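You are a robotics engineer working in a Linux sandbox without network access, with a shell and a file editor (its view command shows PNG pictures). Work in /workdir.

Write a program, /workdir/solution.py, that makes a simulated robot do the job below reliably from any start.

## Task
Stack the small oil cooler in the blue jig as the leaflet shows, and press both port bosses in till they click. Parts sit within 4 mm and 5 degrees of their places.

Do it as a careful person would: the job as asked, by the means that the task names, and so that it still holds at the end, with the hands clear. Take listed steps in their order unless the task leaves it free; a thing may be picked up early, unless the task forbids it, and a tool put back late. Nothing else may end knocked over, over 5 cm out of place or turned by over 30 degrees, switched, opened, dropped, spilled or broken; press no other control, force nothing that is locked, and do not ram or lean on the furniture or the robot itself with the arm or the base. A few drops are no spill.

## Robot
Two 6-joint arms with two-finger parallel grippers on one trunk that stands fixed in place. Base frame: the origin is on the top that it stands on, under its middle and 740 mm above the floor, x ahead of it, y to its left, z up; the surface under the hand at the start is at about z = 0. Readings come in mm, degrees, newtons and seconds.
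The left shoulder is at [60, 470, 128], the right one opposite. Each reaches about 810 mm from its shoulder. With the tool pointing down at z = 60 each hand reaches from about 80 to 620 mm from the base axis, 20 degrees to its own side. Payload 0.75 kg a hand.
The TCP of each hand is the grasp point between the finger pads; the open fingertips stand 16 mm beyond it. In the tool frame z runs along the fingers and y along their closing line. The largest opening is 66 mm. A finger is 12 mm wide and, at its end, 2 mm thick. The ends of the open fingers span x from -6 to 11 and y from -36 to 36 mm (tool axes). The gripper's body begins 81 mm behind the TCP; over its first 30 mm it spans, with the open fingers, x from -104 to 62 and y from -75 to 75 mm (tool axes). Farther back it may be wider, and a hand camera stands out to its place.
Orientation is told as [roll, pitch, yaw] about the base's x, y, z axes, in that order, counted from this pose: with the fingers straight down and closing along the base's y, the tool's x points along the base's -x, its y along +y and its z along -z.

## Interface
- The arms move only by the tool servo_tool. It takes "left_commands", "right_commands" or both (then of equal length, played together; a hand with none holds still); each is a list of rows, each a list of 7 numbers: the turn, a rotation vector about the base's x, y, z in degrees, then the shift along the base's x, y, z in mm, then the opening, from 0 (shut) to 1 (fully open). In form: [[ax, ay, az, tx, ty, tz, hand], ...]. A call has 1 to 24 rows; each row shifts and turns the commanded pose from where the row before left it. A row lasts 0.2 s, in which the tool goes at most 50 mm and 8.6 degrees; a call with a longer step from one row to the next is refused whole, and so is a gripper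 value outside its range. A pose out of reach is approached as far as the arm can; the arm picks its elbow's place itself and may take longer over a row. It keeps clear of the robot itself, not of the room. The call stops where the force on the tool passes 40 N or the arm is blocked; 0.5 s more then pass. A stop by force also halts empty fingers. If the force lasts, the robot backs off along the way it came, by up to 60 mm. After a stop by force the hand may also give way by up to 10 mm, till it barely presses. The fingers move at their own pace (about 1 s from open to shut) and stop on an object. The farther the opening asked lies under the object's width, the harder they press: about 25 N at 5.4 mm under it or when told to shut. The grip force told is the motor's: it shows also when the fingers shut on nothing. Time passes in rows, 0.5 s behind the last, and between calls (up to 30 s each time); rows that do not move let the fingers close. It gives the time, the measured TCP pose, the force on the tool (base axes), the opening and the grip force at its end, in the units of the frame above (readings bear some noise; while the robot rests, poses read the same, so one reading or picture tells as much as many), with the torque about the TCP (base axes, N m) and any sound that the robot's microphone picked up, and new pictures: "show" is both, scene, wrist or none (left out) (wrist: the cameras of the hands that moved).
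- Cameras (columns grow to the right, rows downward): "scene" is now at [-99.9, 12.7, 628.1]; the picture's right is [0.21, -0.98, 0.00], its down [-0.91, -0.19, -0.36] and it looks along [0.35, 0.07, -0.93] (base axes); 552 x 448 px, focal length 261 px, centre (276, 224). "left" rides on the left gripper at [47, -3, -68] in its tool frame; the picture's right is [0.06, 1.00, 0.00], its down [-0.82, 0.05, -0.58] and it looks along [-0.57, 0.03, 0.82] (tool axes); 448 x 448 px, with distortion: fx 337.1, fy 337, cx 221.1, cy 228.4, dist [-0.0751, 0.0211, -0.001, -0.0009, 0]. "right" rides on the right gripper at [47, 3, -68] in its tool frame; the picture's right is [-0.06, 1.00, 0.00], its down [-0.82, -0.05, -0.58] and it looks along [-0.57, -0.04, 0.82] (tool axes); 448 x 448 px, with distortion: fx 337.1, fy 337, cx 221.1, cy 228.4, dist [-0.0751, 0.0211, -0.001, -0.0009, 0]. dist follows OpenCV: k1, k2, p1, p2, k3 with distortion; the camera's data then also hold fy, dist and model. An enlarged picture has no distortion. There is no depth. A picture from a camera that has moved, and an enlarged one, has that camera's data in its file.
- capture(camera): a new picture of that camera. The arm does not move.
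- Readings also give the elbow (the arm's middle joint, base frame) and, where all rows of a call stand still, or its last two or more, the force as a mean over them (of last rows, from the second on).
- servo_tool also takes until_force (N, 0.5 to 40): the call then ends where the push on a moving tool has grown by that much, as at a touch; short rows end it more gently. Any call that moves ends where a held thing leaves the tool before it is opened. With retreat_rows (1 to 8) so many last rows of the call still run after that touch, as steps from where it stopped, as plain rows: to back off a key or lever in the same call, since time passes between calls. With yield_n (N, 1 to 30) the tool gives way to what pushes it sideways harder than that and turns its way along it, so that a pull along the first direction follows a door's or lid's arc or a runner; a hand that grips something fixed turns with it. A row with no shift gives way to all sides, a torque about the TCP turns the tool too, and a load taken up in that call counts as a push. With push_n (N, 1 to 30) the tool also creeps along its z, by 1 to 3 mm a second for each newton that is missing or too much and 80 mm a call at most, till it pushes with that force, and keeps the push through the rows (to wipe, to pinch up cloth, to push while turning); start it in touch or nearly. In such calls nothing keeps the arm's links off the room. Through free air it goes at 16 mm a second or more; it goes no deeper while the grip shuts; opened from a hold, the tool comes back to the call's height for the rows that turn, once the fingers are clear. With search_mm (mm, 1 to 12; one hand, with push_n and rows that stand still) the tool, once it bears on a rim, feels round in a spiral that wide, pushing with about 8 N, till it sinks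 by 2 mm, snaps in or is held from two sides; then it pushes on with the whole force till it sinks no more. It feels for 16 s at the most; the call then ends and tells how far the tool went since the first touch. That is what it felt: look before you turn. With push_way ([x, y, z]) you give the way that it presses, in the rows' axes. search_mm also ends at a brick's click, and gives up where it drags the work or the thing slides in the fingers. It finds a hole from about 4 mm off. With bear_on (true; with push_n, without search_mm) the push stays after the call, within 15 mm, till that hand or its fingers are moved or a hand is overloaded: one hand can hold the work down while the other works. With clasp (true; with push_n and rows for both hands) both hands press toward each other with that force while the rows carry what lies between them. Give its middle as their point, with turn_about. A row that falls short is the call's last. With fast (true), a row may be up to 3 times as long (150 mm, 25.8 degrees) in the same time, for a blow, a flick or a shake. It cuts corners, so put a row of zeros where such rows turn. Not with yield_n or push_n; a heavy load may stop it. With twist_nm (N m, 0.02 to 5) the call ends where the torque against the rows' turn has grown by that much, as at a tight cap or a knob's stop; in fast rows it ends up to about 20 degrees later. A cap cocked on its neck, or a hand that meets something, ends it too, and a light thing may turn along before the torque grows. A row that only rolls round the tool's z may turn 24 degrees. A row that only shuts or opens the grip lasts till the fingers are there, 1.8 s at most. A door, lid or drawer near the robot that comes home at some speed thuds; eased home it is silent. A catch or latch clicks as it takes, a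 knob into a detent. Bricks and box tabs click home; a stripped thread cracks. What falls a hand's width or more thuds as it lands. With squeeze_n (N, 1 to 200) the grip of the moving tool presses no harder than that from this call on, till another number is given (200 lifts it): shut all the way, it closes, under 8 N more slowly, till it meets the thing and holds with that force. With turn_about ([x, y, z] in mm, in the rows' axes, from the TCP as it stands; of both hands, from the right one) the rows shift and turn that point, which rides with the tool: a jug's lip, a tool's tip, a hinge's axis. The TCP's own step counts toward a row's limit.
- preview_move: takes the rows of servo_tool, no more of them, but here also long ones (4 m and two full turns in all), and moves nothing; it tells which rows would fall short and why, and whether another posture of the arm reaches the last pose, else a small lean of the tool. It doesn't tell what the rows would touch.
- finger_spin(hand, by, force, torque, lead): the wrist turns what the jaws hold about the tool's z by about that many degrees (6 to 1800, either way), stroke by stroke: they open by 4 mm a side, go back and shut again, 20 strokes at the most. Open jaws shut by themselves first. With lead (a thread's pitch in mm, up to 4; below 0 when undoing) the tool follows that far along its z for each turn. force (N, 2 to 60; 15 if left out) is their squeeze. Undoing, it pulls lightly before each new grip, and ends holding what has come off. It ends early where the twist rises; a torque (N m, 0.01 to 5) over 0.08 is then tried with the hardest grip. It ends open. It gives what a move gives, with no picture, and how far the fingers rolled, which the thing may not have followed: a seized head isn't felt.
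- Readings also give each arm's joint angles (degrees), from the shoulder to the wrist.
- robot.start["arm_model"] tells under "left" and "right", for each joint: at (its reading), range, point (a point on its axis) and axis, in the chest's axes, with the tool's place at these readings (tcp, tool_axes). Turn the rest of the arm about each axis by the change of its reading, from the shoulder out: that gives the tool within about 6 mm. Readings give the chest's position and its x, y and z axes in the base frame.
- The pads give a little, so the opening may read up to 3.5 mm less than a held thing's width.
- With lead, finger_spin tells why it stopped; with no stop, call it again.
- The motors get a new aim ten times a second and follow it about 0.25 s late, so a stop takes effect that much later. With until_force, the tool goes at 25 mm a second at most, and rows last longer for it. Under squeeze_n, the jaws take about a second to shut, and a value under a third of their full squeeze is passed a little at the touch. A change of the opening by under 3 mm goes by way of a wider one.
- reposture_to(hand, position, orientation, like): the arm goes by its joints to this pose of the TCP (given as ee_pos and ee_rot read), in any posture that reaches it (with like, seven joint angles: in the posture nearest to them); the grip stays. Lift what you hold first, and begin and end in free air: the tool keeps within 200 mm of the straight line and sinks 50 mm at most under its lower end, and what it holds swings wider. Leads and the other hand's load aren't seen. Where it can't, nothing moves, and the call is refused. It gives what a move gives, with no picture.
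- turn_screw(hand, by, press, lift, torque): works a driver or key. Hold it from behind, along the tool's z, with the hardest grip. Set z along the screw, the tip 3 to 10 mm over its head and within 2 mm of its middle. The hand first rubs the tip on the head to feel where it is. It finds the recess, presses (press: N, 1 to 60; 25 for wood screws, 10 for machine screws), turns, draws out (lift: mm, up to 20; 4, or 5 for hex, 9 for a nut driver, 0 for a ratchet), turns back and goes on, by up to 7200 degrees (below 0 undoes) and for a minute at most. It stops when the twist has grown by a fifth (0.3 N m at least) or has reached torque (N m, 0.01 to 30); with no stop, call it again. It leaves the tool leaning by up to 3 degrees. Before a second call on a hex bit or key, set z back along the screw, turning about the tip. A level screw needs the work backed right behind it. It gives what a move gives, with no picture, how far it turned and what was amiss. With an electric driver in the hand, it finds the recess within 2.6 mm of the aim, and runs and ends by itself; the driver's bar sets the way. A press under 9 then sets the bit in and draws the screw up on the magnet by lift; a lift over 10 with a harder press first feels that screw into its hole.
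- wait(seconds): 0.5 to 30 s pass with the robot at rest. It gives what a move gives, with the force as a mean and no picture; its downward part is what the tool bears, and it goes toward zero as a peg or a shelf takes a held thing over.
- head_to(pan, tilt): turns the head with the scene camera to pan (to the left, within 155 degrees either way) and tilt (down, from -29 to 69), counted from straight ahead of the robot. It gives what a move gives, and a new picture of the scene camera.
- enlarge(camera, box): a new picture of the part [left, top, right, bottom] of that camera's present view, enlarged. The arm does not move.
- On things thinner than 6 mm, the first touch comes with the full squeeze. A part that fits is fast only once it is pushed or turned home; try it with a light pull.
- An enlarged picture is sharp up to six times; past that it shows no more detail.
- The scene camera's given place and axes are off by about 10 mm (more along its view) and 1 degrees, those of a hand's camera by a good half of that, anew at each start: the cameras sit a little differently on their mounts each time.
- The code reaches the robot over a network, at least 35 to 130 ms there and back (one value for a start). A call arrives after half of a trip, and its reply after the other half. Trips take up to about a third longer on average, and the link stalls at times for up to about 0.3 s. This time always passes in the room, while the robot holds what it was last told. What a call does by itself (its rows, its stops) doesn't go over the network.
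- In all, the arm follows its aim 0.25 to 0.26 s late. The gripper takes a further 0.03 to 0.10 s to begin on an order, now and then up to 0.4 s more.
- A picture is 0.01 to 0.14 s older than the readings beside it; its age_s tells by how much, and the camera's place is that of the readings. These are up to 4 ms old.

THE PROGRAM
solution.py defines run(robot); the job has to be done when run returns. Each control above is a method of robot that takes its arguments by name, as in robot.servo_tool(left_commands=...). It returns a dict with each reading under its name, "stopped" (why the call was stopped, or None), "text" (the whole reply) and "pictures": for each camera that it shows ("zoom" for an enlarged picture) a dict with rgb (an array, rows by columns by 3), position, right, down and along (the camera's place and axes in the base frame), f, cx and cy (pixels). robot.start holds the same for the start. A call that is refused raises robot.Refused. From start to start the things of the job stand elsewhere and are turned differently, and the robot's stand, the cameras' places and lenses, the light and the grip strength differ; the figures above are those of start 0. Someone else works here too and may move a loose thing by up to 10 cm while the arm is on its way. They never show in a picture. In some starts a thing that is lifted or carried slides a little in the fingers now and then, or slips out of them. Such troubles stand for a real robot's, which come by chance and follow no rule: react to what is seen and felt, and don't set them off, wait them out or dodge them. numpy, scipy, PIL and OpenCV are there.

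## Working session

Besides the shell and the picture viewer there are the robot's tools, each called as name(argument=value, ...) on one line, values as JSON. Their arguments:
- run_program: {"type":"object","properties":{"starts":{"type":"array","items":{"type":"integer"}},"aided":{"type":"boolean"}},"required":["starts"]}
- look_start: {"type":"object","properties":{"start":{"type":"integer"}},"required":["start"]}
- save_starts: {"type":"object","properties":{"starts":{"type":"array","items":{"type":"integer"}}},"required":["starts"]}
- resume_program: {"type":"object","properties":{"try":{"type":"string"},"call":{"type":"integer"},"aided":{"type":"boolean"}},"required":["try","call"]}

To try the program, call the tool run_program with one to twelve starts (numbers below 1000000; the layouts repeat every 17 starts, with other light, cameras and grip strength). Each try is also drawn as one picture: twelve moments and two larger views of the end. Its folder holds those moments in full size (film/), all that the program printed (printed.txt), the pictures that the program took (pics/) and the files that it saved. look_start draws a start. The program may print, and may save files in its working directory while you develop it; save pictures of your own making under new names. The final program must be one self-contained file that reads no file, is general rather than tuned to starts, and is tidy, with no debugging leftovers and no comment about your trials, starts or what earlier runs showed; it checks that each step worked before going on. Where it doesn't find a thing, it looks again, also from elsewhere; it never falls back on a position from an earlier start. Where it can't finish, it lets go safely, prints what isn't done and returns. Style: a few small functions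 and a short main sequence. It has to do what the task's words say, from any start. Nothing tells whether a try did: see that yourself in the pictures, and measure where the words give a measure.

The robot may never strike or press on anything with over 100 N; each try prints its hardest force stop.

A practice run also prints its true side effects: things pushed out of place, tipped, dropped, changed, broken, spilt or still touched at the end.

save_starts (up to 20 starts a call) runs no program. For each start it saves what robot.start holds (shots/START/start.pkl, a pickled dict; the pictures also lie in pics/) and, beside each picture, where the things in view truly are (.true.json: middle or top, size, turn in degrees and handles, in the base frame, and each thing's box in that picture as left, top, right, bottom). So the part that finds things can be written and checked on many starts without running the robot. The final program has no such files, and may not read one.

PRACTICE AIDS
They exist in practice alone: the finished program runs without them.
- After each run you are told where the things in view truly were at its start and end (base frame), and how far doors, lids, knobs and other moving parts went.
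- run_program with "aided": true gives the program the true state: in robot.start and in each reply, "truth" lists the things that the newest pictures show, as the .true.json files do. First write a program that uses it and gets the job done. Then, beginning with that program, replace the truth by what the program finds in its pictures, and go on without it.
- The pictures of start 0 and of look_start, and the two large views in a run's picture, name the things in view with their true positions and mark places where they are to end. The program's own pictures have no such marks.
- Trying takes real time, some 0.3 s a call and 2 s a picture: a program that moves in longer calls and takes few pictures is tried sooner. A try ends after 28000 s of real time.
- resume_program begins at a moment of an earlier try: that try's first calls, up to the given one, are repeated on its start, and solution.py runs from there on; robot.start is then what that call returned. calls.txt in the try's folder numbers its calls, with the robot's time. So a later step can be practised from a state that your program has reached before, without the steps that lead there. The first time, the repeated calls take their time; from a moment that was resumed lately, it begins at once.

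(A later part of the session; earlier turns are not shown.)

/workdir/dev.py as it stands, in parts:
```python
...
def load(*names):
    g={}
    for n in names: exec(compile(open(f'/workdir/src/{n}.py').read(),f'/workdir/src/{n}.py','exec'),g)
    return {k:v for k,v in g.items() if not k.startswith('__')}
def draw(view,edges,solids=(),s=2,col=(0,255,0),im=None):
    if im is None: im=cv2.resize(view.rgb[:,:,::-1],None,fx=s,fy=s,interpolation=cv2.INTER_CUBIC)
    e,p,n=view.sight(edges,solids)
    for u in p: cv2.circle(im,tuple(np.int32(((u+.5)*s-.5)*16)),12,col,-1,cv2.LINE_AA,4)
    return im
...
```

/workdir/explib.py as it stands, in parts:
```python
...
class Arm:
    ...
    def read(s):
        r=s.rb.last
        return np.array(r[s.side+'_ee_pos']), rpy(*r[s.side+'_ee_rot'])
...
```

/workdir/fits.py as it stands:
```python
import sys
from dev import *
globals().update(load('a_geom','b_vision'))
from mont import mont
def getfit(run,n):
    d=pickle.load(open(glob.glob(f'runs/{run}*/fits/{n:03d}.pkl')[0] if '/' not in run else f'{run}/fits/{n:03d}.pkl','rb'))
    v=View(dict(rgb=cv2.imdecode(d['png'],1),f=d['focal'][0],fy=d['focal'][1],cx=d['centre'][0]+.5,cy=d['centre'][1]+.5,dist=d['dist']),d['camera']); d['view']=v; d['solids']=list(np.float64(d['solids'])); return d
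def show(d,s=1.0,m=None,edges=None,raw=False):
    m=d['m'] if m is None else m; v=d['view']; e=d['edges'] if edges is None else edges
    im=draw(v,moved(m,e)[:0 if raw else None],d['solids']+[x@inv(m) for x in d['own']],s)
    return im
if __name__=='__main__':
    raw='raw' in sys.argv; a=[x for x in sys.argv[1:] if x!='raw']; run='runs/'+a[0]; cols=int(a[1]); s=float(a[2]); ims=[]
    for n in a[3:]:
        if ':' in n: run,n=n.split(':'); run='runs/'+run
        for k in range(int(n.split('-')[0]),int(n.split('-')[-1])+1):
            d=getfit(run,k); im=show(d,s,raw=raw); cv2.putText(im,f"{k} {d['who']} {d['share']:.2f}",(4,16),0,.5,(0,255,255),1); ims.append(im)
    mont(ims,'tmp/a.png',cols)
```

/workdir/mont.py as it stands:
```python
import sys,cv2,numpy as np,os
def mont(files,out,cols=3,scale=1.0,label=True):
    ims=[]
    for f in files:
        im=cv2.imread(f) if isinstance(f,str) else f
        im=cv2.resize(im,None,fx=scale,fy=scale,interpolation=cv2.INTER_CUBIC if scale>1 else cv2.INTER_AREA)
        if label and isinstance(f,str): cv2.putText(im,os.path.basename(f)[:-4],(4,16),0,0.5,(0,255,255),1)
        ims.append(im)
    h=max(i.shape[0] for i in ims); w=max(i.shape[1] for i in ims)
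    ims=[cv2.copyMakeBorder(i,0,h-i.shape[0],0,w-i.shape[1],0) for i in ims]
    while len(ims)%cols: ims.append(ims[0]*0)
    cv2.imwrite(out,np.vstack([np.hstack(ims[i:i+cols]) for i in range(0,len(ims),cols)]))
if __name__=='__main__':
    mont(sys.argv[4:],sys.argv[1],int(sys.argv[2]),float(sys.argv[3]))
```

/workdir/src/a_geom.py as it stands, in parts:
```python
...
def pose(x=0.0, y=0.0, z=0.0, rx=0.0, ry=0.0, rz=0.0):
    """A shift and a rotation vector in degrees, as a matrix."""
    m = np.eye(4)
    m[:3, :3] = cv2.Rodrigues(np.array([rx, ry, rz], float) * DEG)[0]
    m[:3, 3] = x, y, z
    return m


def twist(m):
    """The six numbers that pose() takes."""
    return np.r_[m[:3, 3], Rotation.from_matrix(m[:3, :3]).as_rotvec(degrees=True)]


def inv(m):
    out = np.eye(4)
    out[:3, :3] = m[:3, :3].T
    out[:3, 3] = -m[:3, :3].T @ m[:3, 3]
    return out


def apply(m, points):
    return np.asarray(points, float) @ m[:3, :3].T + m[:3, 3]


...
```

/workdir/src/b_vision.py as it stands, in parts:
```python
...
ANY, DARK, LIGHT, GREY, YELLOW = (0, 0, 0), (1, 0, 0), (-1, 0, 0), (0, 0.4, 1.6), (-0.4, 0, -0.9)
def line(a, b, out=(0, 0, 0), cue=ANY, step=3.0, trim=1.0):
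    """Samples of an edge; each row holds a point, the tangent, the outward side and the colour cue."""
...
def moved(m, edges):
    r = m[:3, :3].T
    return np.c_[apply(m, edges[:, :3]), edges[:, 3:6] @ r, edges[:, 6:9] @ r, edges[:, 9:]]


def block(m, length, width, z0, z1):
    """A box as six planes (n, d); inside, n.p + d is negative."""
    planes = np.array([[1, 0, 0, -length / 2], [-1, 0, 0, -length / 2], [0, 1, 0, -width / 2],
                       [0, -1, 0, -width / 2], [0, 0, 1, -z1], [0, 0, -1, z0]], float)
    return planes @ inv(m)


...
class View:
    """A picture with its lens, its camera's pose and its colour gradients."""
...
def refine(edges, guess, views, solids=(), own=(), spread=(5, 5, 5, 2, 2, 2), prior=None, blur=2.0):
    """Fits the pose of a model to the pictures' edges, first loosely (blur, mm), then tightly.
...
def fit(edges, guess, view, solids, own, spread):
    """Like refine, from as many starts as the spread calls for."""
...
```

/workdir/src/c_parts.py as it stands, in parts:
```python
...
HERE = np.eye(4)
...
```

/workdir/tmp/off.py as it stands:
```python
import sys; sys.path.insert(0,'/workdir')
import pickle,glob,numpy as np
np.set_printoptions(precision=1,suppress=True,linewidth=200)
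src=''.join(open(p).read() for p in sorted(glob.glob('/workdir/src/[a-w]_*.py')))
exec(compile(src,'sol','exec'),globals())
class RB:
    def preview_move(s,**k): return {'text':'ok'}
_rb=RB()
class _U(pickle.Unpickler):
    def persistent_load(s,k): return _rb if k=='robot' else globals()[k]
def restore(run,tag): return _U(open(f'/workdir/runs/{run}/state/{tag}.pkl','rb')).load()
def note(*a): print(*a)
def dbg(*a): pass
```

View /workdir/tmp/a.png

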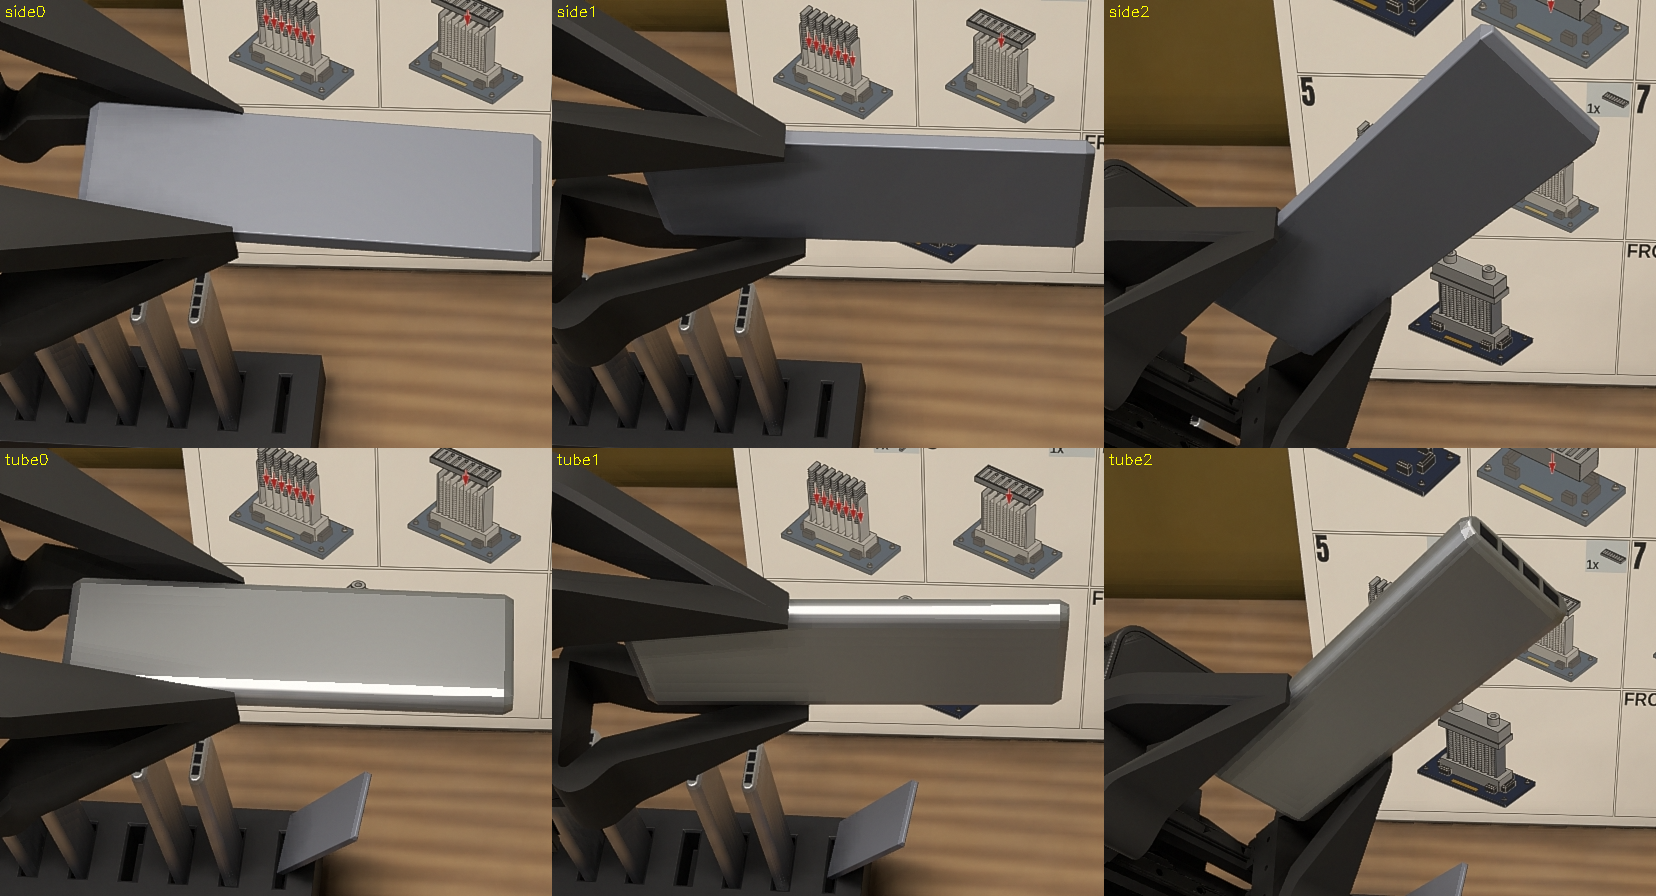

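```bash
cd /workdir; cat > tmp/t.py <<'E'
exec(open('/workdir/tmp/off.py').read())
from dev import draw,rectify
from mont import mont
def kv(n):
    d=pickle.load(open(f'runs/019_start8/keep/{n}.pkl','rb'))
    return View(dict(rgb=d['rgb'],f=d['focal'][0],cx=d['centre'][0]+.5,cy=d['centre'][1]+.5),d['camera']),d
def zig(n,H=80,w=4.85,flat=1.2):
    e=[]; p=H/n
    for k in range(2*n+1):
        s=1 if k%2==0 else -1; z=k*p/2
        if s>0: e+= [line((w*s,-18,z+d),(w*s,18,z+d)) for d in (-flat/2,flat/2) if 0<z+d<H]
    for k in range(2*n):
        s=1 if k%2==0 else -1
        for y in(-18,18): e.append(line((w*s,y,k*p/2+flat/2),(-w*s,y,(k+1)*p/2-flat/2),step=2.5))
    return np.vstack(e)
ims=[]
for name in ('fin0','fin1'):
  v,d=kv(name); best=None
  for n in (15,16,17,18):
    for turn in (0,180):
      r=fit(zig(n),d['load']@pose(rz=turn),v,[],[],(6,6,6,3,3,3))
      print(name,n,turn,round(r[1],2),twist(inv(d['load']@pose(rz=turn))@r[0]))
      if best is None or r[1]>best[0][1]: best=r,n
  ims.append(draw(v,moved(best[0][0],zig(best[1])),s=2.6)[100:800])
mont(ims,'tmp/a.png',1)
E
python3 tmp/t.py
```

```text
fin0 15 0 0.58 [ 1.14 -9.09 -0.08  0.4   3.57 -0.07]
fin0 15 180 0.74 [ 4.73 17.46 10.27  0.31  0.81 -1.18]
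fin0 16 0 0.87 [ -2.19 -14.5   10.75  -1.41   1.83  -4.28]
fin0 16 180 0.79 [ 2.88 14.84  8.24  1.34 -1.48 -4.41]
fin0 17 0 0.66 [ -1.72 -12.24   8.92  -0.17   2.77  -1.19]
fin0 17 180 0.63 [-2.06  6.78  0.03  0.63 -5.2  -6.09]
fin0 18 0 0.61 [ -1.81 -15.28  10.2   -0.42   0.39  -1.47]
fin0 18 180 0.56 [ 1.35 12.78  1.08  0.48 -2.05 -3.22]
fin1 15 0 0.64 [10.46  0.26  9.82 -0.79  3.01 -2.95]
fin1 15 180 0.57 [-10.7   -4.21   0.51   0.61   3.77   0.87]
fin1 16 0 0.69 [13.45  0.7   9.12 -0.07  2.05 -0.2 ]
fin1 16 180 0.71 [-13.31   1.59  -7.94   1.11  -1.03  -5.61]
fin1 17 0 0.6 [ 4.2   8.39 -8.01 -0.84  3.35 -2.11]
fin1 17 180 0.81 [ -2.01 -12.13   8.41   1.2   -0.88  -3.28]
fin1 18 0 0.53 [10.15  4.01  0.45  0.36  0.76 -1.35]
fin1 18 180 0.55 [-11.58  -2.53   0.38   0.51  -0.86  -0.48]
```

View /workdir/tmp/a.png

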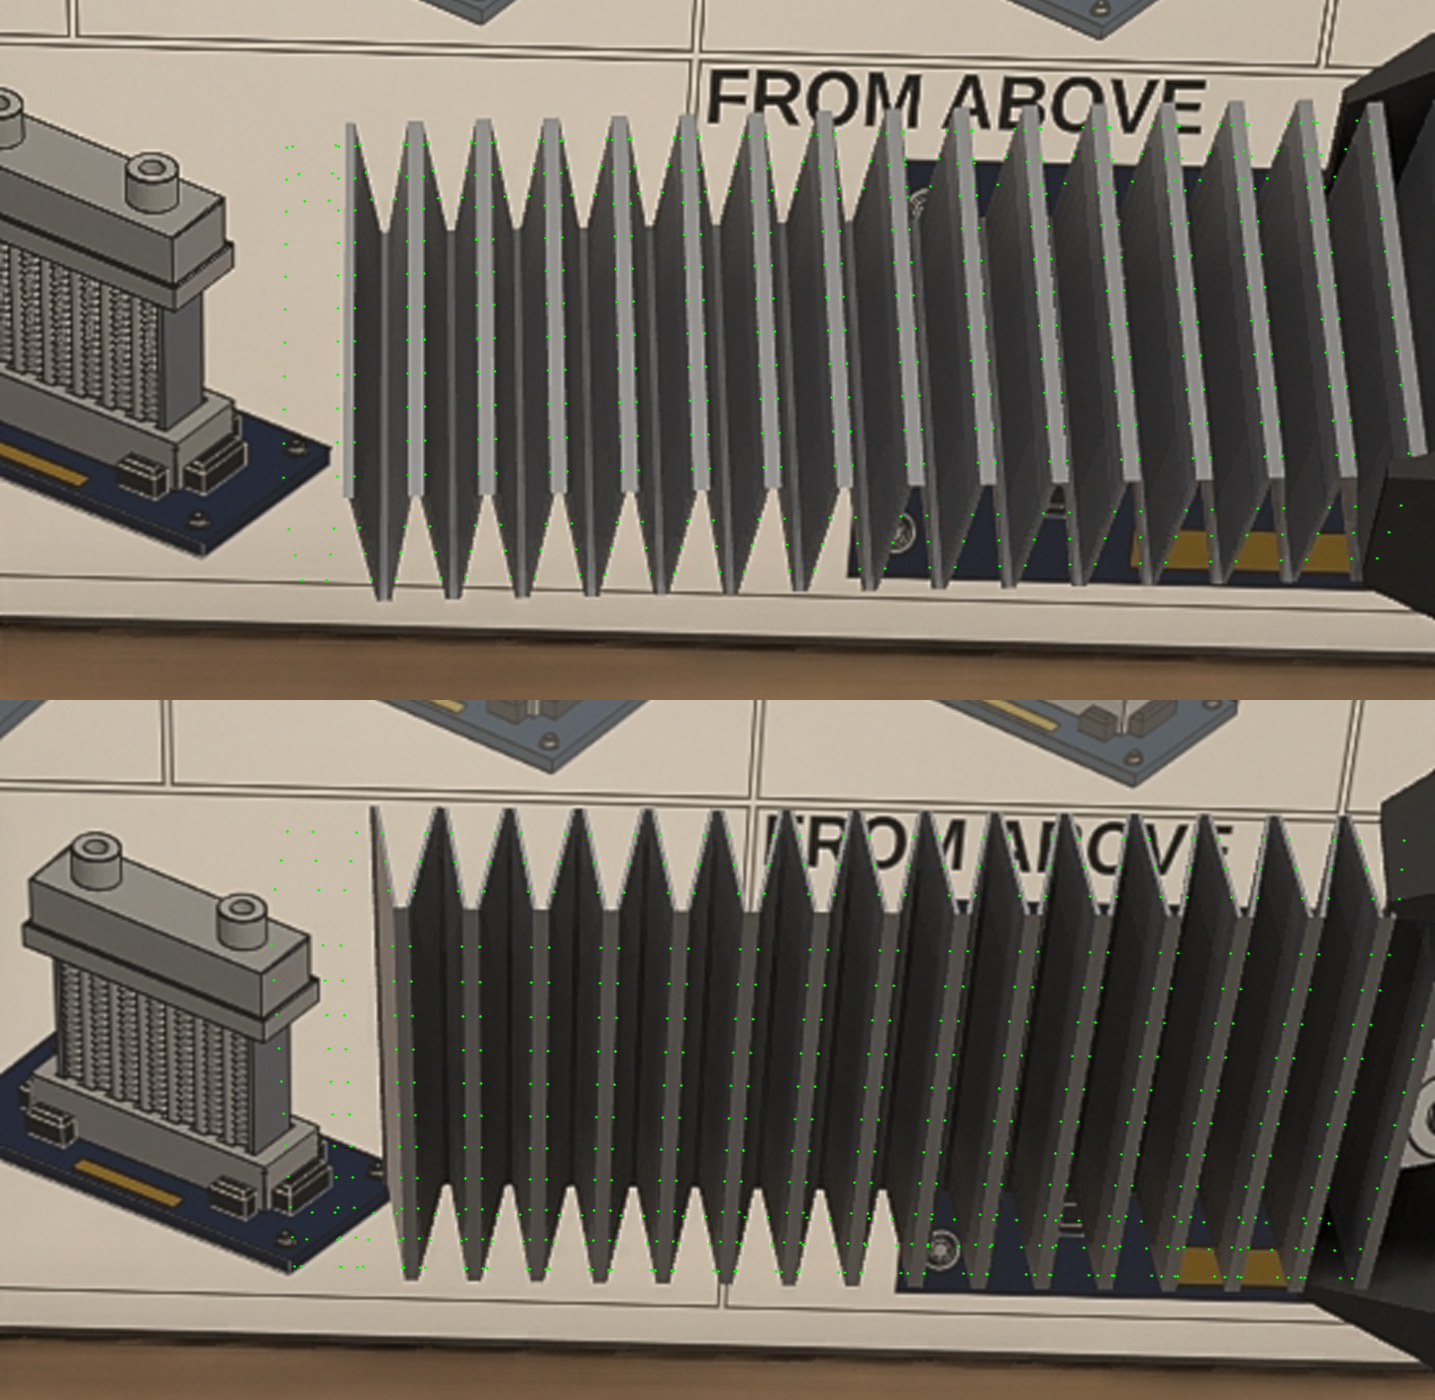

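```bash
cd /workdir; awk '/== side plate 1/{f=1} f' runs/017_start15/log.txt | head -30 | cut -c1-170
```

```text
225 == side plate 1 left 20.0 [ 0.  0. 76.] 180 152.0
229   fit088 fit_group 0.75 [ 4.1  1.3  0.5  0.2  3.1 -0.1] [1.4 0.6 1.6 0.6 0.7 1.5]
233 gripped t 333.0 gap 35.0 F [0.6, -1.3, -0.8] fix [ 5.4 -0.8 -4.1] [-0.2  0.5 -3.2] 
234 lifted t 336.0 gap 35.0 F [-0.3, 0.1, -2.1] fix [ 5.4 -0.8 -4.1] [-0.2  0.5 -3.2] 
235   fit089 see_held 0.74 [-2.9 -0.7 -0.6  0.5  0.1  0.5] [0.6 0.2 0.3 0.3 0.4 0.9]
238   fit090 see_held 0.78 [-0.1 -0.   0.   0.   0.   0.1] [0.5 0.2 0.3 0.3 0.4 0.5]
242   fit091 see_held 0.6 [-0.1 -0.  -0.2 -0.1  0.8  0.1] [0.5 0.2 0.3 0.3 0.4 0.5]
242   fit092 fit_group 0.8 [-0.9  1.7  0.3  0.3 -0.   0. ] [0.9 0.4 0.6 0.4 0.5 0.6]
243   fit093 measure 0.8 [ 1.4 -0.1 -0.1 -0.1 -0.7  0.2] [0.6 0.7 0.7 0.5 0.6 0.8]
243 first t 345.8 gap 35.0 F [0.8, -4.0, 2.0] err [-0.  -2.1  0.3 -0.4 -0.1  0.1] fix [  6.  -10.2  -0.7] [-1.8  0.7 -2.1] 
248   fit094 see_held 0.47 [ 0.8 -0.   0.2 -0.1 -1.7  0. ] [0.5 0.2 0.3 0.3 0.4 0.5]
248   fit095 fit_group 0.8 [ 1.5 -0.1 -0.2 -0.  -0.6  0.2] [0.6 0.4 0.4 0.3 0.3 0.3]
249   fit096 measure 0.66 [-0.9  0.2  0.2  0.1  0.2 -0.2] [0.6 0.7 0.7 0.5 0.5 0.6]
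249 hover t 352.0 gap 35.0 F [-0.1, 1.2, -1.2] err [ 1.1  0.2  0.4  0.1 -1.  -0.3] fix [  6.2 -11.7   0.7] [-2.1  1.5 -2.3] 
256   fit097 see_held 0.49 [ 0.8  0.1  0.2  0.1 -1.6  0. ] [0.5 0.2 0.3 0.3 0.4 0.5]
256   fit098 fit_group 0.78 [-0.6  0.1  0.4  0.   0.  -0.2] [0.6 0.4 0.4 0.3 0.3 0.3]
257   fit099 measure 0.34 [ 0.7 -0.2 -0.1 -0.1 -0.2  0.1] [0.7 0.8 0.7 0.5 0.5 0.6]
257 hover t 359.9 gap 35.0 F [1.3, -1.0, -0.7] err [ 5.4  0.3 -0.7 -0.1 -2.2  0.2] fix [  6.2 -12.1  -0. ] [-2.   1.3 -2.1] 
260   fit100 see_held 0.48 [ 0.7 -0.1  0.1 -0.2 -1.3 -0.1] [0.5 0.2 0.4 0.3 0.4 0.5]
260   fit101 fit_group 0.79 [ 0.9 -0.3 -0.4 -0.1 -0.1  0. ] [0.5 0.3 0.4 0.2 0.3 0.3]
261   fit102 measure 0.58 [-0.5  0.1  0.2  0.   0.1 -0.1] [0.6 0.8 0.7 0.4 0.5 0.6]
261 hover t 362.9 gap 35.0 F [-0.7, 3.4, -0.4] err [ 0.5 -0.3  2.1 -0.4 -1.1 -0.5] fix [  6.1 -11.4   0.7] [-2.1  1.4 -2.3] 
268   fit103 see_held 0.45 [ 0.1  0.1  0.1  0.1 -0.6 -0.3] [0.5 0.2 0.4 0.3 0.4 0.5]
268   fit104 fit_group 0.8 [-0.6  0.2  0.3  0.1 -0.1 -0.2] [0.5 0.3 0.4 0.2 0.3 0.3]
269   fit105 measure 0.52 [-0.6  0.1  0.1  0.   0.1 -0.1] [0.6 0.7 0.7 0.4 0.5 0.6]
269 hover t 371.0 gap 35.0 F [0.7, -0.1, -0.1] err [ 0.8  0.9 -1.   0.3 -0.3 -0.1] fix [  6.3 -12.6   0.8] [-2.1  1.6 -2.2] 
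270 lowered 14.0 t 373.0 gap 35.0 F [0.1, -4.4, 9.4] err [ 6.4  2.2 22.6  0.3 -1.5  0.2] fix [  6.3 -12.6   0.8] [-2.1  1.6 -2.2] 
271 lowered 8.0 t 374.9 gap 35.0 F [2.0, -5.1, 11.5] err [ 9.5  2.5 22.2  0.5 -2.4  0.2] fix [  6.3 -12.6   0.8] [-2.1  1.6 -2.2] 
273   fit106 see_held 0.41 [ 0.3  0.1  0.8 -0.1  2.5  0.2] [0.6 0.3 0.3 0.4 0.4 0.5]
273   fit107 see_held 0.56 [-1.7 -0.   0.1 -0.5  8.1 -0.2] [0.6 0.2 0.3 0.4 0.5 1.9]
```

```bash
cd /workdir; python3 fits.py 017_start15 3 1.1 90 91 94 97 93 99
```

```text
(no output)
```

View /workdir/tmp/a.png

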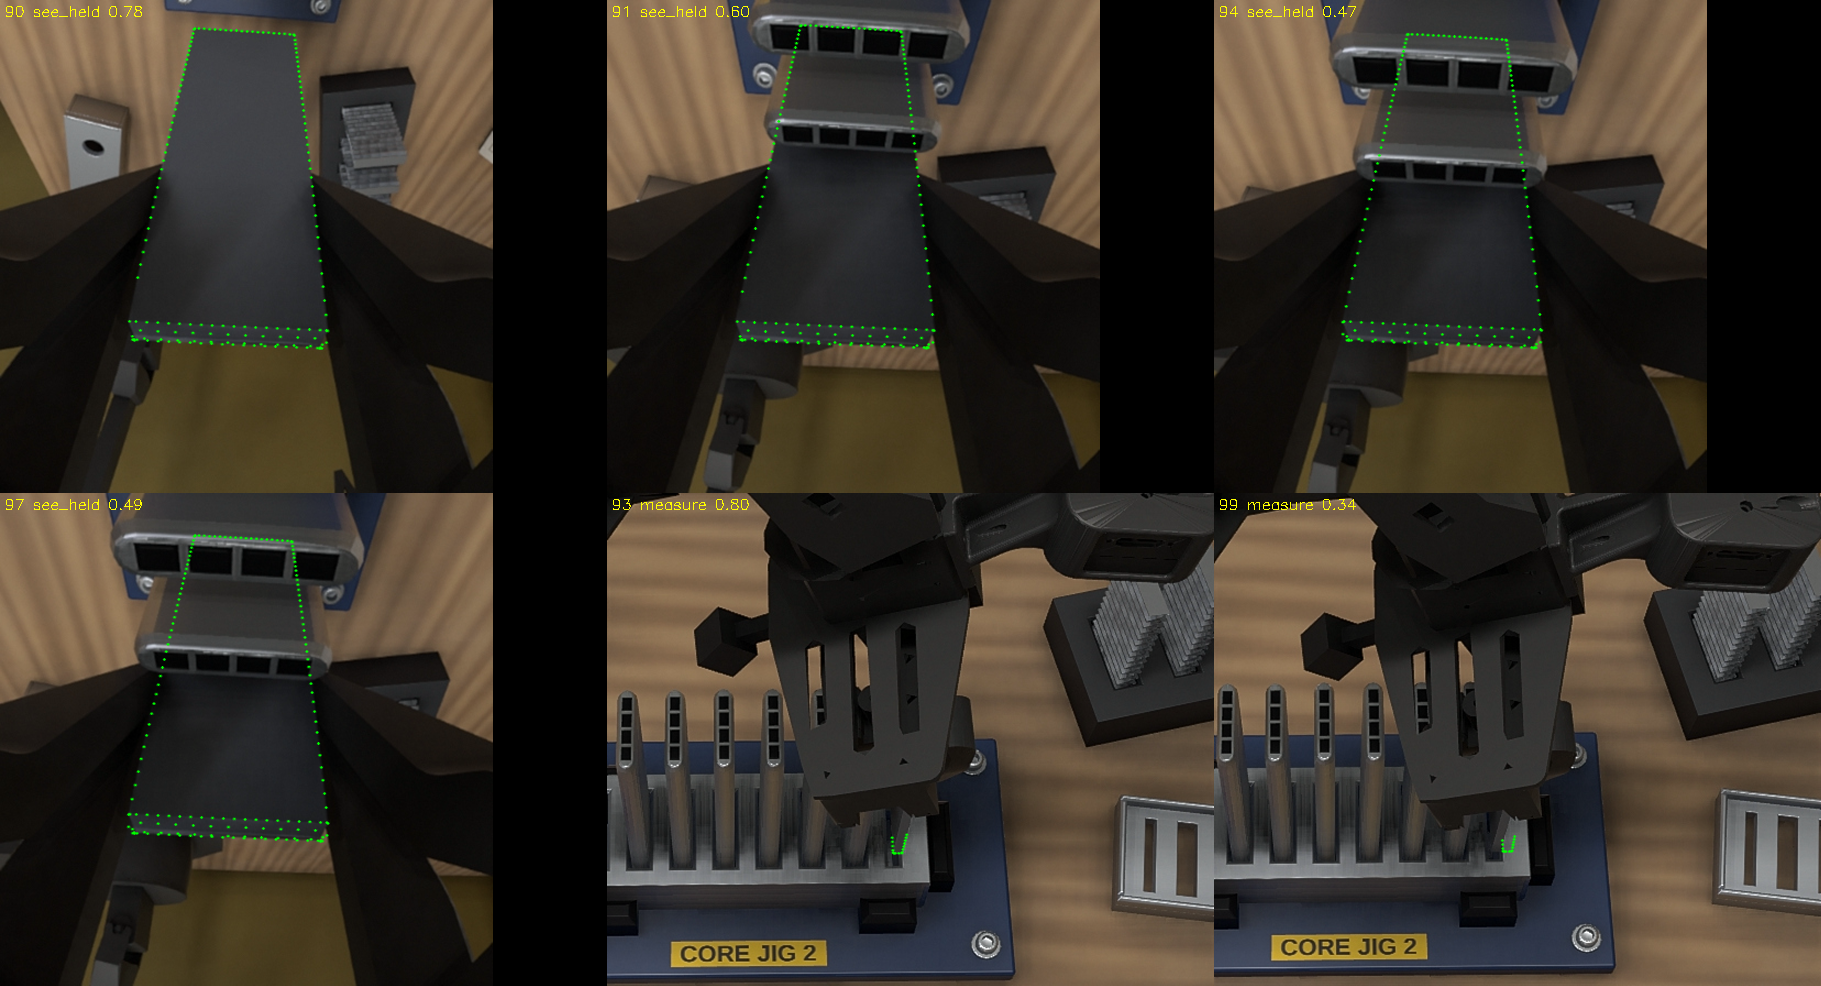

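```bash
cd /workdir; cat > tmp/t.py <<'E'
import sys; sys.path.insert(0,'/workdir')
from fits import *
ims=[]
for run,n in (('runs/018_start8',4),('runs/018_start8',10),('runs/019_start8',3)):
    d=getfit(run,n); im=d['view'].rgb[30:250,140:310,::-1]
    im=(255*(im/255.)**0.6).astype('u1')
    ims.append(cv2.resize(im,None,fx=3.5,fy=3.5,interpolation=cv2.INTER_CUBIC))
mont(ims,'tmp/a.png',3)
E
python3 tmp/t.py; cat runs/019_start8/pics/$(ls runs/019_start8/pics | grep zoom | grep json | head -1)
```

```text
{"position": [-98.7, -0.0, 628.0], "right": [0.0006, -1.0, 0.0], "down": [-0.9325, -0.0005, -0.3611], "along": [0.3611, 0.0002, -0.9325], "f": 1315.8, "cx": 266.8, "cy": 299.9, "age_s": 0.051}
```

View /workdir/tmp/a.png

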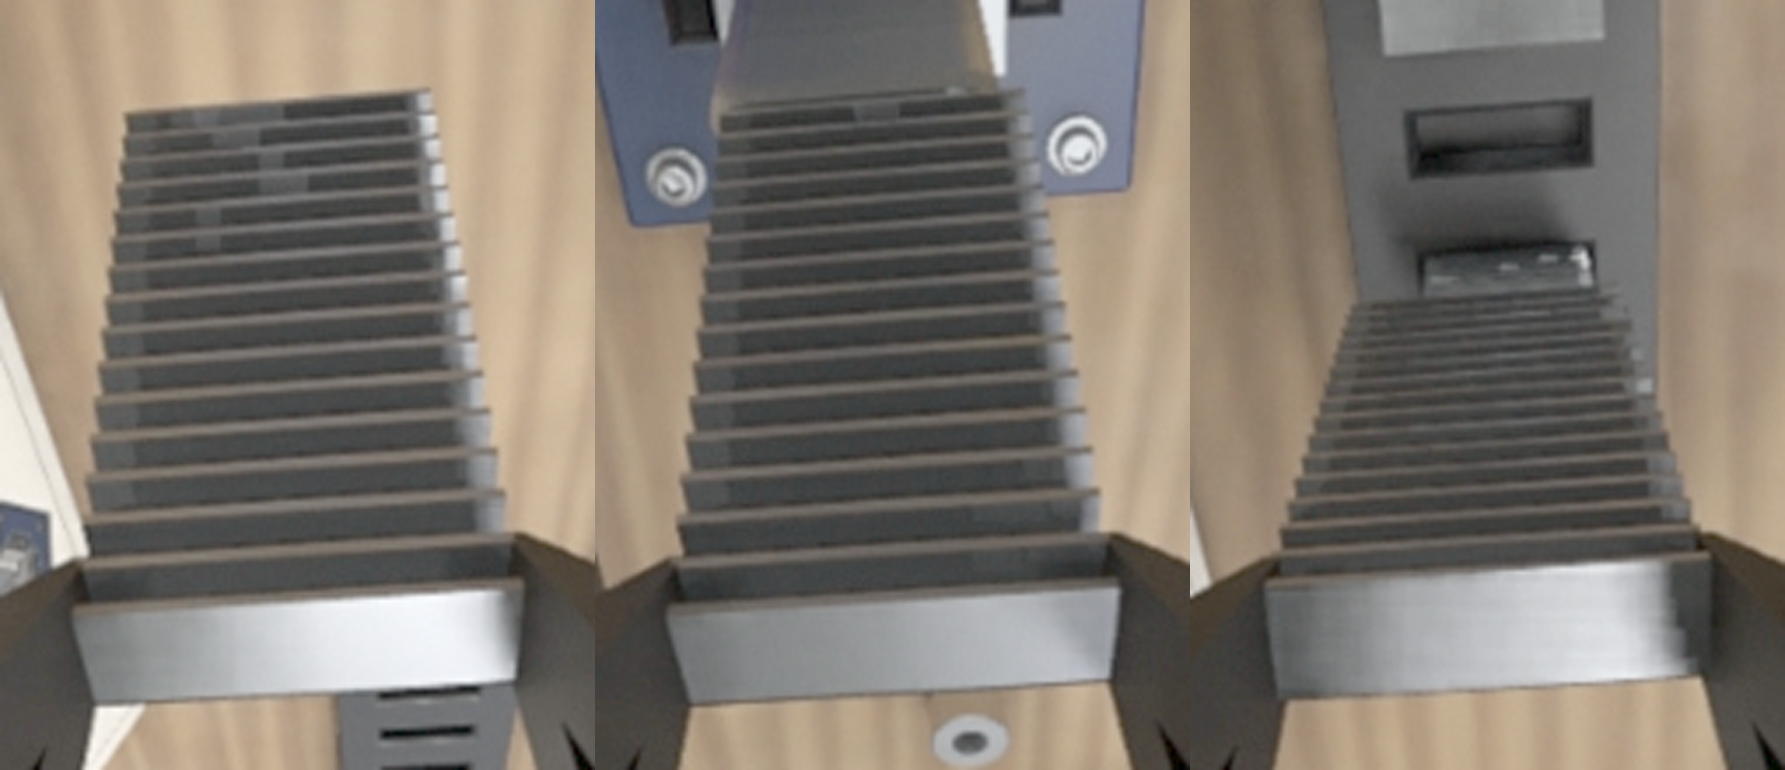

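```bash
cd /workdir; cat > tmp/t.py <<'E'
exec(open('/workdir/tmp/off.py').read())
from fits import getfit,show,mont,draw
def ribs(w=0.62):
    e=[line((s*5,-14,z+t*w),(s*5,14,z+t*w),(0,0,t),DARK,6) for s in(-1,1) for z in range(0,81,5) for t in(-1,1) if 0<z+t*w<80]
    return np.vstack(e)
ims=[]
for run,n in (('runs/018_start8',4),('runs/018_start8',5),('runs/018_start8',10),('runs/018_start8',34),('runs/019_start8',3)):
    d=getfit(run,n); v=d['view']; g=d['guess']; pads=pose(0,0,75)
    eye=apply(inv(g@inv(pads)),v.camera[:3,3]); s=np.sign(eye[0])
    e=np.vstack([ribs(),line((s*5,-18,80),(s*5,18,80)),line((-s*5,-18,78.1),(-s*5,18,78.1))]+[line((s*5,y,80),(-s*5,y,78.1)) for y in(-18,18)]+[line((s*5,y,1),(s*5,y,79)) for y in(-17.85,17.85)])
    e=moved(inv(pads),e); own=[block(HERE,9.6,35.4,0.1,77.9)@pads]
    res=[]
    for ry in np.arange(-7,7.1,1.0):
      for dz in (-2.5,0,2.5):
        m,sh,c=refine(e,g@pose(z=dz,ry=ry),[v],d['solids'],own,(3,1,3,1,5,2),g,blur=0.8)
        res.append((round(sh,3),tuple(twist(inv(g)@m).round(1)),m,c))
    res.sort(key=lambda r:-r[0]); seen=[]
    print(run,n)
    for sh,t,m,c in res:
        if all(abs(np.array(t)-u).max()>0.6 for u in seen) and len(seen)<4:
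            seen.append(np.array(t)); print('  ',sh,np.array(t),np.sqrt(np.diag(c)),sum(abs(np.array(r[1])-t).max()<0.6 for r in res))
    m=res[0][2]; ims.append(draw(v,moved(m,e),d['solids']+[o@inv(m) for o in own],3.)[90:750,420:930])
mont(ims[::2],'tmp/a.png',3)
E
python3 tmp/t.py
```

```text
runs/018_start8 4
   0.571 [ 1.6 -0.  -1.3 -0.1  1.8  0.3] [1.04 0.34 0.83 0.5  0.75 1.37] 7
   0.547 [ 0.3 -0.1 -3.2 -0.1 -0.8  0.6] [1.05 0.35 1.01 0.51 0.71 1.35] 3
   0.511 [ 3.7 -0.2 -1.6 -1.1  0.2 -1.1] [1.11 0.36 0.93 0.52 0.79 1.41] 1
   0.505 [ 0.4  0.  -3.3 -1.1 -3.1 -0.1] [1.   0.34 1.04 0.51 0.66 1.36] 2
runs/018_start8 5
   0.572 [ 1.3 -0.  -1.2 -0.2  2.9  0.1] [1.02 0.34 0.83 0.5  0.72 1.36] 7
   0.566 [ 0.2 -0.  -3.4 -0.2  0.7 -0.1] [1.02 0.34 0.98 0.51 0.67 1.32] 4
   0.509 [-0.8  0.  -2.3 -0.4 -1.8 -0.3] [0.96 0.33 1.   0.52 0.65 1.33] 2
   0.509 [ 1.2  0.   1.1 -0.2  1.3 -0.1] [1.07 0.36 0.99 0.52 0.73 1.4 ] 3
runs/018_start8 10
   0.541 [ 1.1  0.  -1.3  0.5  8.6  0.3] [1.03 0.34 0.85 0.52 0.73 1.37] 1
   0.524 [-0.2  0.  -3.3  0.5  6.3  0.2] [1.03 0.34 1.   0.54 0.69 1.33] 2
   0.47 [-0.4  0.2  0.2  0.2  5.1  0.5] [1.02 0.37 0.94 0.57 0.7  1.4 ] 2
   0.464 [ 2.1  0.  -0.8  0.4  7.1 -0.3] [1.09 0.35 0.94 0.59 0.76 1.42] 2
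runs/018_start8 34
   0.517 [ 0.2  0.1 -1.9  0.8  8.   0.4] [1.07 0.34 0.96 0.55 0.7  1.37] 1
   0.473 [-0.3  0.3  1.9  0.3  6.1  0.4] [1.07 0.39 0.92 0.58 0.73 1.4 ] 2
   0.47 [-1.4  0.5  0.5 -0.8  2.3 -1.1] [1.08 0.39 1.14 0.55 0.69 1.36] 3
   0.466 [-0.3  0.6  1.9 -0.7  3.9 -0.3] [1.08 0.39 0.98 0.55 0.75 1.4 ] 2
runs/019_start8 3
   0.521 [-0.2 -0.1 -1.7  0.5  0.7  1.2] [0.81 0.38 1.36 0.63 0.67 1.26] 5
   0.512 [-2.9  1.   1.9 -2.3 -6.5 -0.3] [0.64 0.4  1.46 0.61 0.55 1.15] 1
   0.511 [-3.2 -0.7  2.6  1.4 -8.1  1.6] [0.64 0.42 1.59 0.65 0.52 1.11] 2
   0.499 [-3.   1.   2.1 -1.8 -5.5  0. ] [0.67 0.41 1.45 0.6  0.59 1.16] 1
```

View /workdir/tmp/a.png

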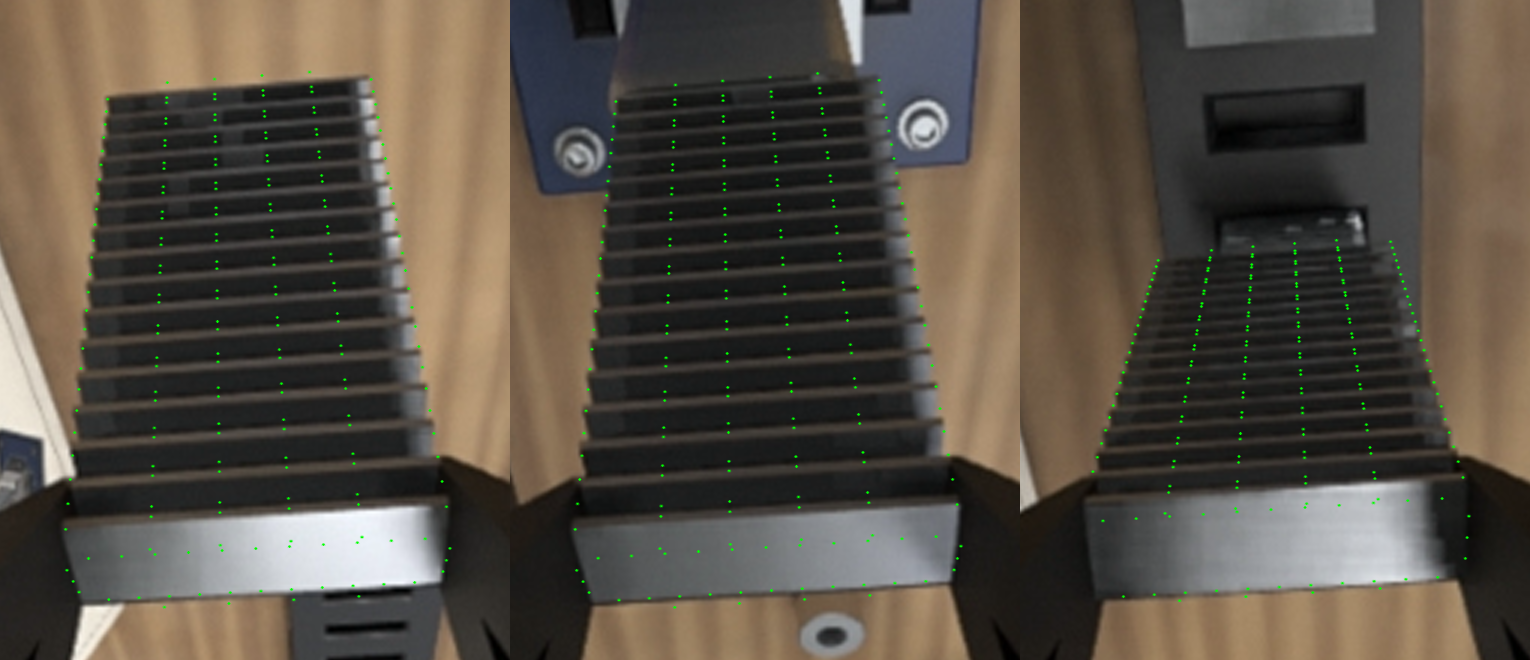

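```bash
cd /workdir; cat > tmp/t.py <<'E'
exec(open('/workdir/tmp/off.py').read())
from fits import getfit,show,mont,draw
def model(s,A,w=0.62):
    """s: side that faces the eye; A: that side has crests at the ends"""
    zs=np.arange(0,81,5.) if A else np.arange(2.5,80,5)
    e=[line((s*5,-14,z+t*w),(s*5,14,z+t*w),(0,0,t),DARK if 1<z+t*w<78 else ANY,6 if 1<z+t*w<78 else 2) for z in zs for t in(-1,1) if 1<z+t*w<78 or (t<0 and z<3)]
    near,far=(80,78.1) if A else (78.1,80)
    e+=[line((s*5,-18,near),(s*5,18,near),step=2),line((-s*5,-18,far),(-s*5,18,far),step=2)]+[line((s*5,y,near),(-s*5,y,far),step=2) for y in(-18,18)]+[line((s*5,y,3),(s*5,y,77)) for y in(-17.85,17.85)]
    return np.vstack(e)
ims=[]
for run,n in (('runs/018_start8',4),('runs/018_start8',5),('runs/018_start8',10),('runs/018_start8',34),('runs/019_start8',3)):
    d=getfit(run,n); v=d['view']; g=d['guess']; pads=pose(0,0,75)
    eye=apply(inv(g@inv(pads)),v.camera[:3,3]); s=np.sign(eye[0])
    res=[];own=[block(HERE,9.6,35.4,0.1,77.9)@pads]
    for A in (0,1):
     e=moved(inv(pads),model(s,A)); 
     for ry in np.arange(-3,9.1,1.0):
      for dz in (-2.5,0,2.5):
        m,sh,c=refine(e,g@pose(z=dz,ry=ry),[v],d['solids'],own,(3,1,3,1,5,2),g,blur=1.2)
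        res.append((round(sh,3),tuple(twist(inv(g)@m).round(1))+(A,),m,c,e))
    res.sort(key=lambda r:-r[0]); seen=[]
    print(run,n)
    for sh,t,m,c,_ in res:
        if all(abs(np.array(t)-u).max()>0.6 for u in seen) and len(seen)<4:
            seen.append(np.array(t)); print('  ',sh,np.array(t),np.sqrt(np.diag(c)),sum(abs(np.array(r[1])-t).max()<0.6 for r in res))
    m=res[0][2];e=res[0][4]; ims.append(draw(v,moved(m,e),d['solids']+[o@inv(m) for o in own],3.)[90:750,420:930])
mont(ims[::2],'tmp/a.png',3)
E
python3 tmp/t.py
```

```text
runs/018_start8 4
   0.62 [ 0.7 -0.1 -2.6  0.1  1.6  0.5  0. ] [1.   0.32 0.81 0.5  0.71 1.3 ] 8
   0.592 [ 0.4 -0.1 -2.5  0.   1.   0.1  0. ] [0.97 0.32 0.82 0.5  0.73 1.31] 2
   0.581 [ 1.2 -0.1 -2.4 -0.2 -0.9  0.6  0. ] [0.96 0.31 0.82 0.51 0.67 1.3 ] 3
   0.58 [ 2.5 -0.1 -3.5 -1.1 -0.5 -0.1  0. ] [1.   0.32 0.85 0.5  0.71 1.31] 2
runs/018_start8 5
   0.621 [ 0.4 -0.1 -2.5 -0.1  2.9  0.2  0. ] [0.96 0.31 0.79 0.49 0.67 1.27] 8
   0.587 [ 1.   0.  -2.3 -0.3  0.6  0.   0. ] [0.95 0.31 0.81 0.5  0.67 1.29] 6
   0.577 [ 1.4 -0.  -1.2 -0.1  3.1  0.2  1. ] [1.01 0.34 0.79 0.52 0.69 1.32] 7
   0.571 [ 0.1 -0.  -3.3 -0.3  0.4  0.2  1. ] [0.98 0.33 0.94 0.51 0.62 1.28] 3
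runs/018_start8 10
   0.597 [-0.   0.  -2.4  0.5  8.4  0.3  0. ] [0.96 0.31 0.8  0.51 0.67 1.28] 3
   0.565 [-0.1  0.  -3.5  0.5  6.4  0.2  1. ] [0.99 0.33 0.94 0.54 0.59 1.28] 3
   0.557 [ 0.8  0.1 -2.5  0.4  6.4  0.3  0. ] [0.96 0.31 0.82 0.55 0.66 1.3 ] 6
   0.547 [ 0.9  0.  -1.1  0.6  8.3  0.5  1. ] [1.   0.35 0.8  0.55 0.67 1.33] 3
runs/018_start8 34
   0.587 [-0.1 -0.  -0.6  1.   9.4 -0.1  0. ] [0.97 0.31 0.77 0.51 0.68 1.3 ] 2
   0.565 [ 0.1  0.1 -1.8  0.8  7.7  0.3  1. ] [0.99 0.32 0.9  0.54 0.6  1.29] 4
   0.551 [0.7 0.2 1.1 0.7 9.2 0.3 1. ] [1.02 0.37 0.79 0.55 0.68 1.33] 1
   0.548 [ 0.9  0.  -0.7  0.8  7.6  0.6  0. ] [0.98 0.31 0.78 0.55 0.69 1.33] 5
runs/019_start8 3
   0.576 [-0.8  0.3 -1.8 -1.1 -3.6 -0.1  0. ] [0.66 0.37 1.31 0.6  0.57 1.06] 4
   0.574 [-0.6 -0.1 -2.9  0.7  0.7  1.1  0. ] [0.77 0.37 1.31 0.63 0.62 1.11] 5
   0.557 [-0.5  0.2 -2.4 -0.7 -2.3  0.1  0. ] [0.69 0.37 1.29 0.6  0.61 1.09] 2
   0.553 [-0.7  0.3 -2.  -1.7 -4.7 -0.3  0. ] [0.67 0.38 1.39 0.62 0.56 1.06] 1
```

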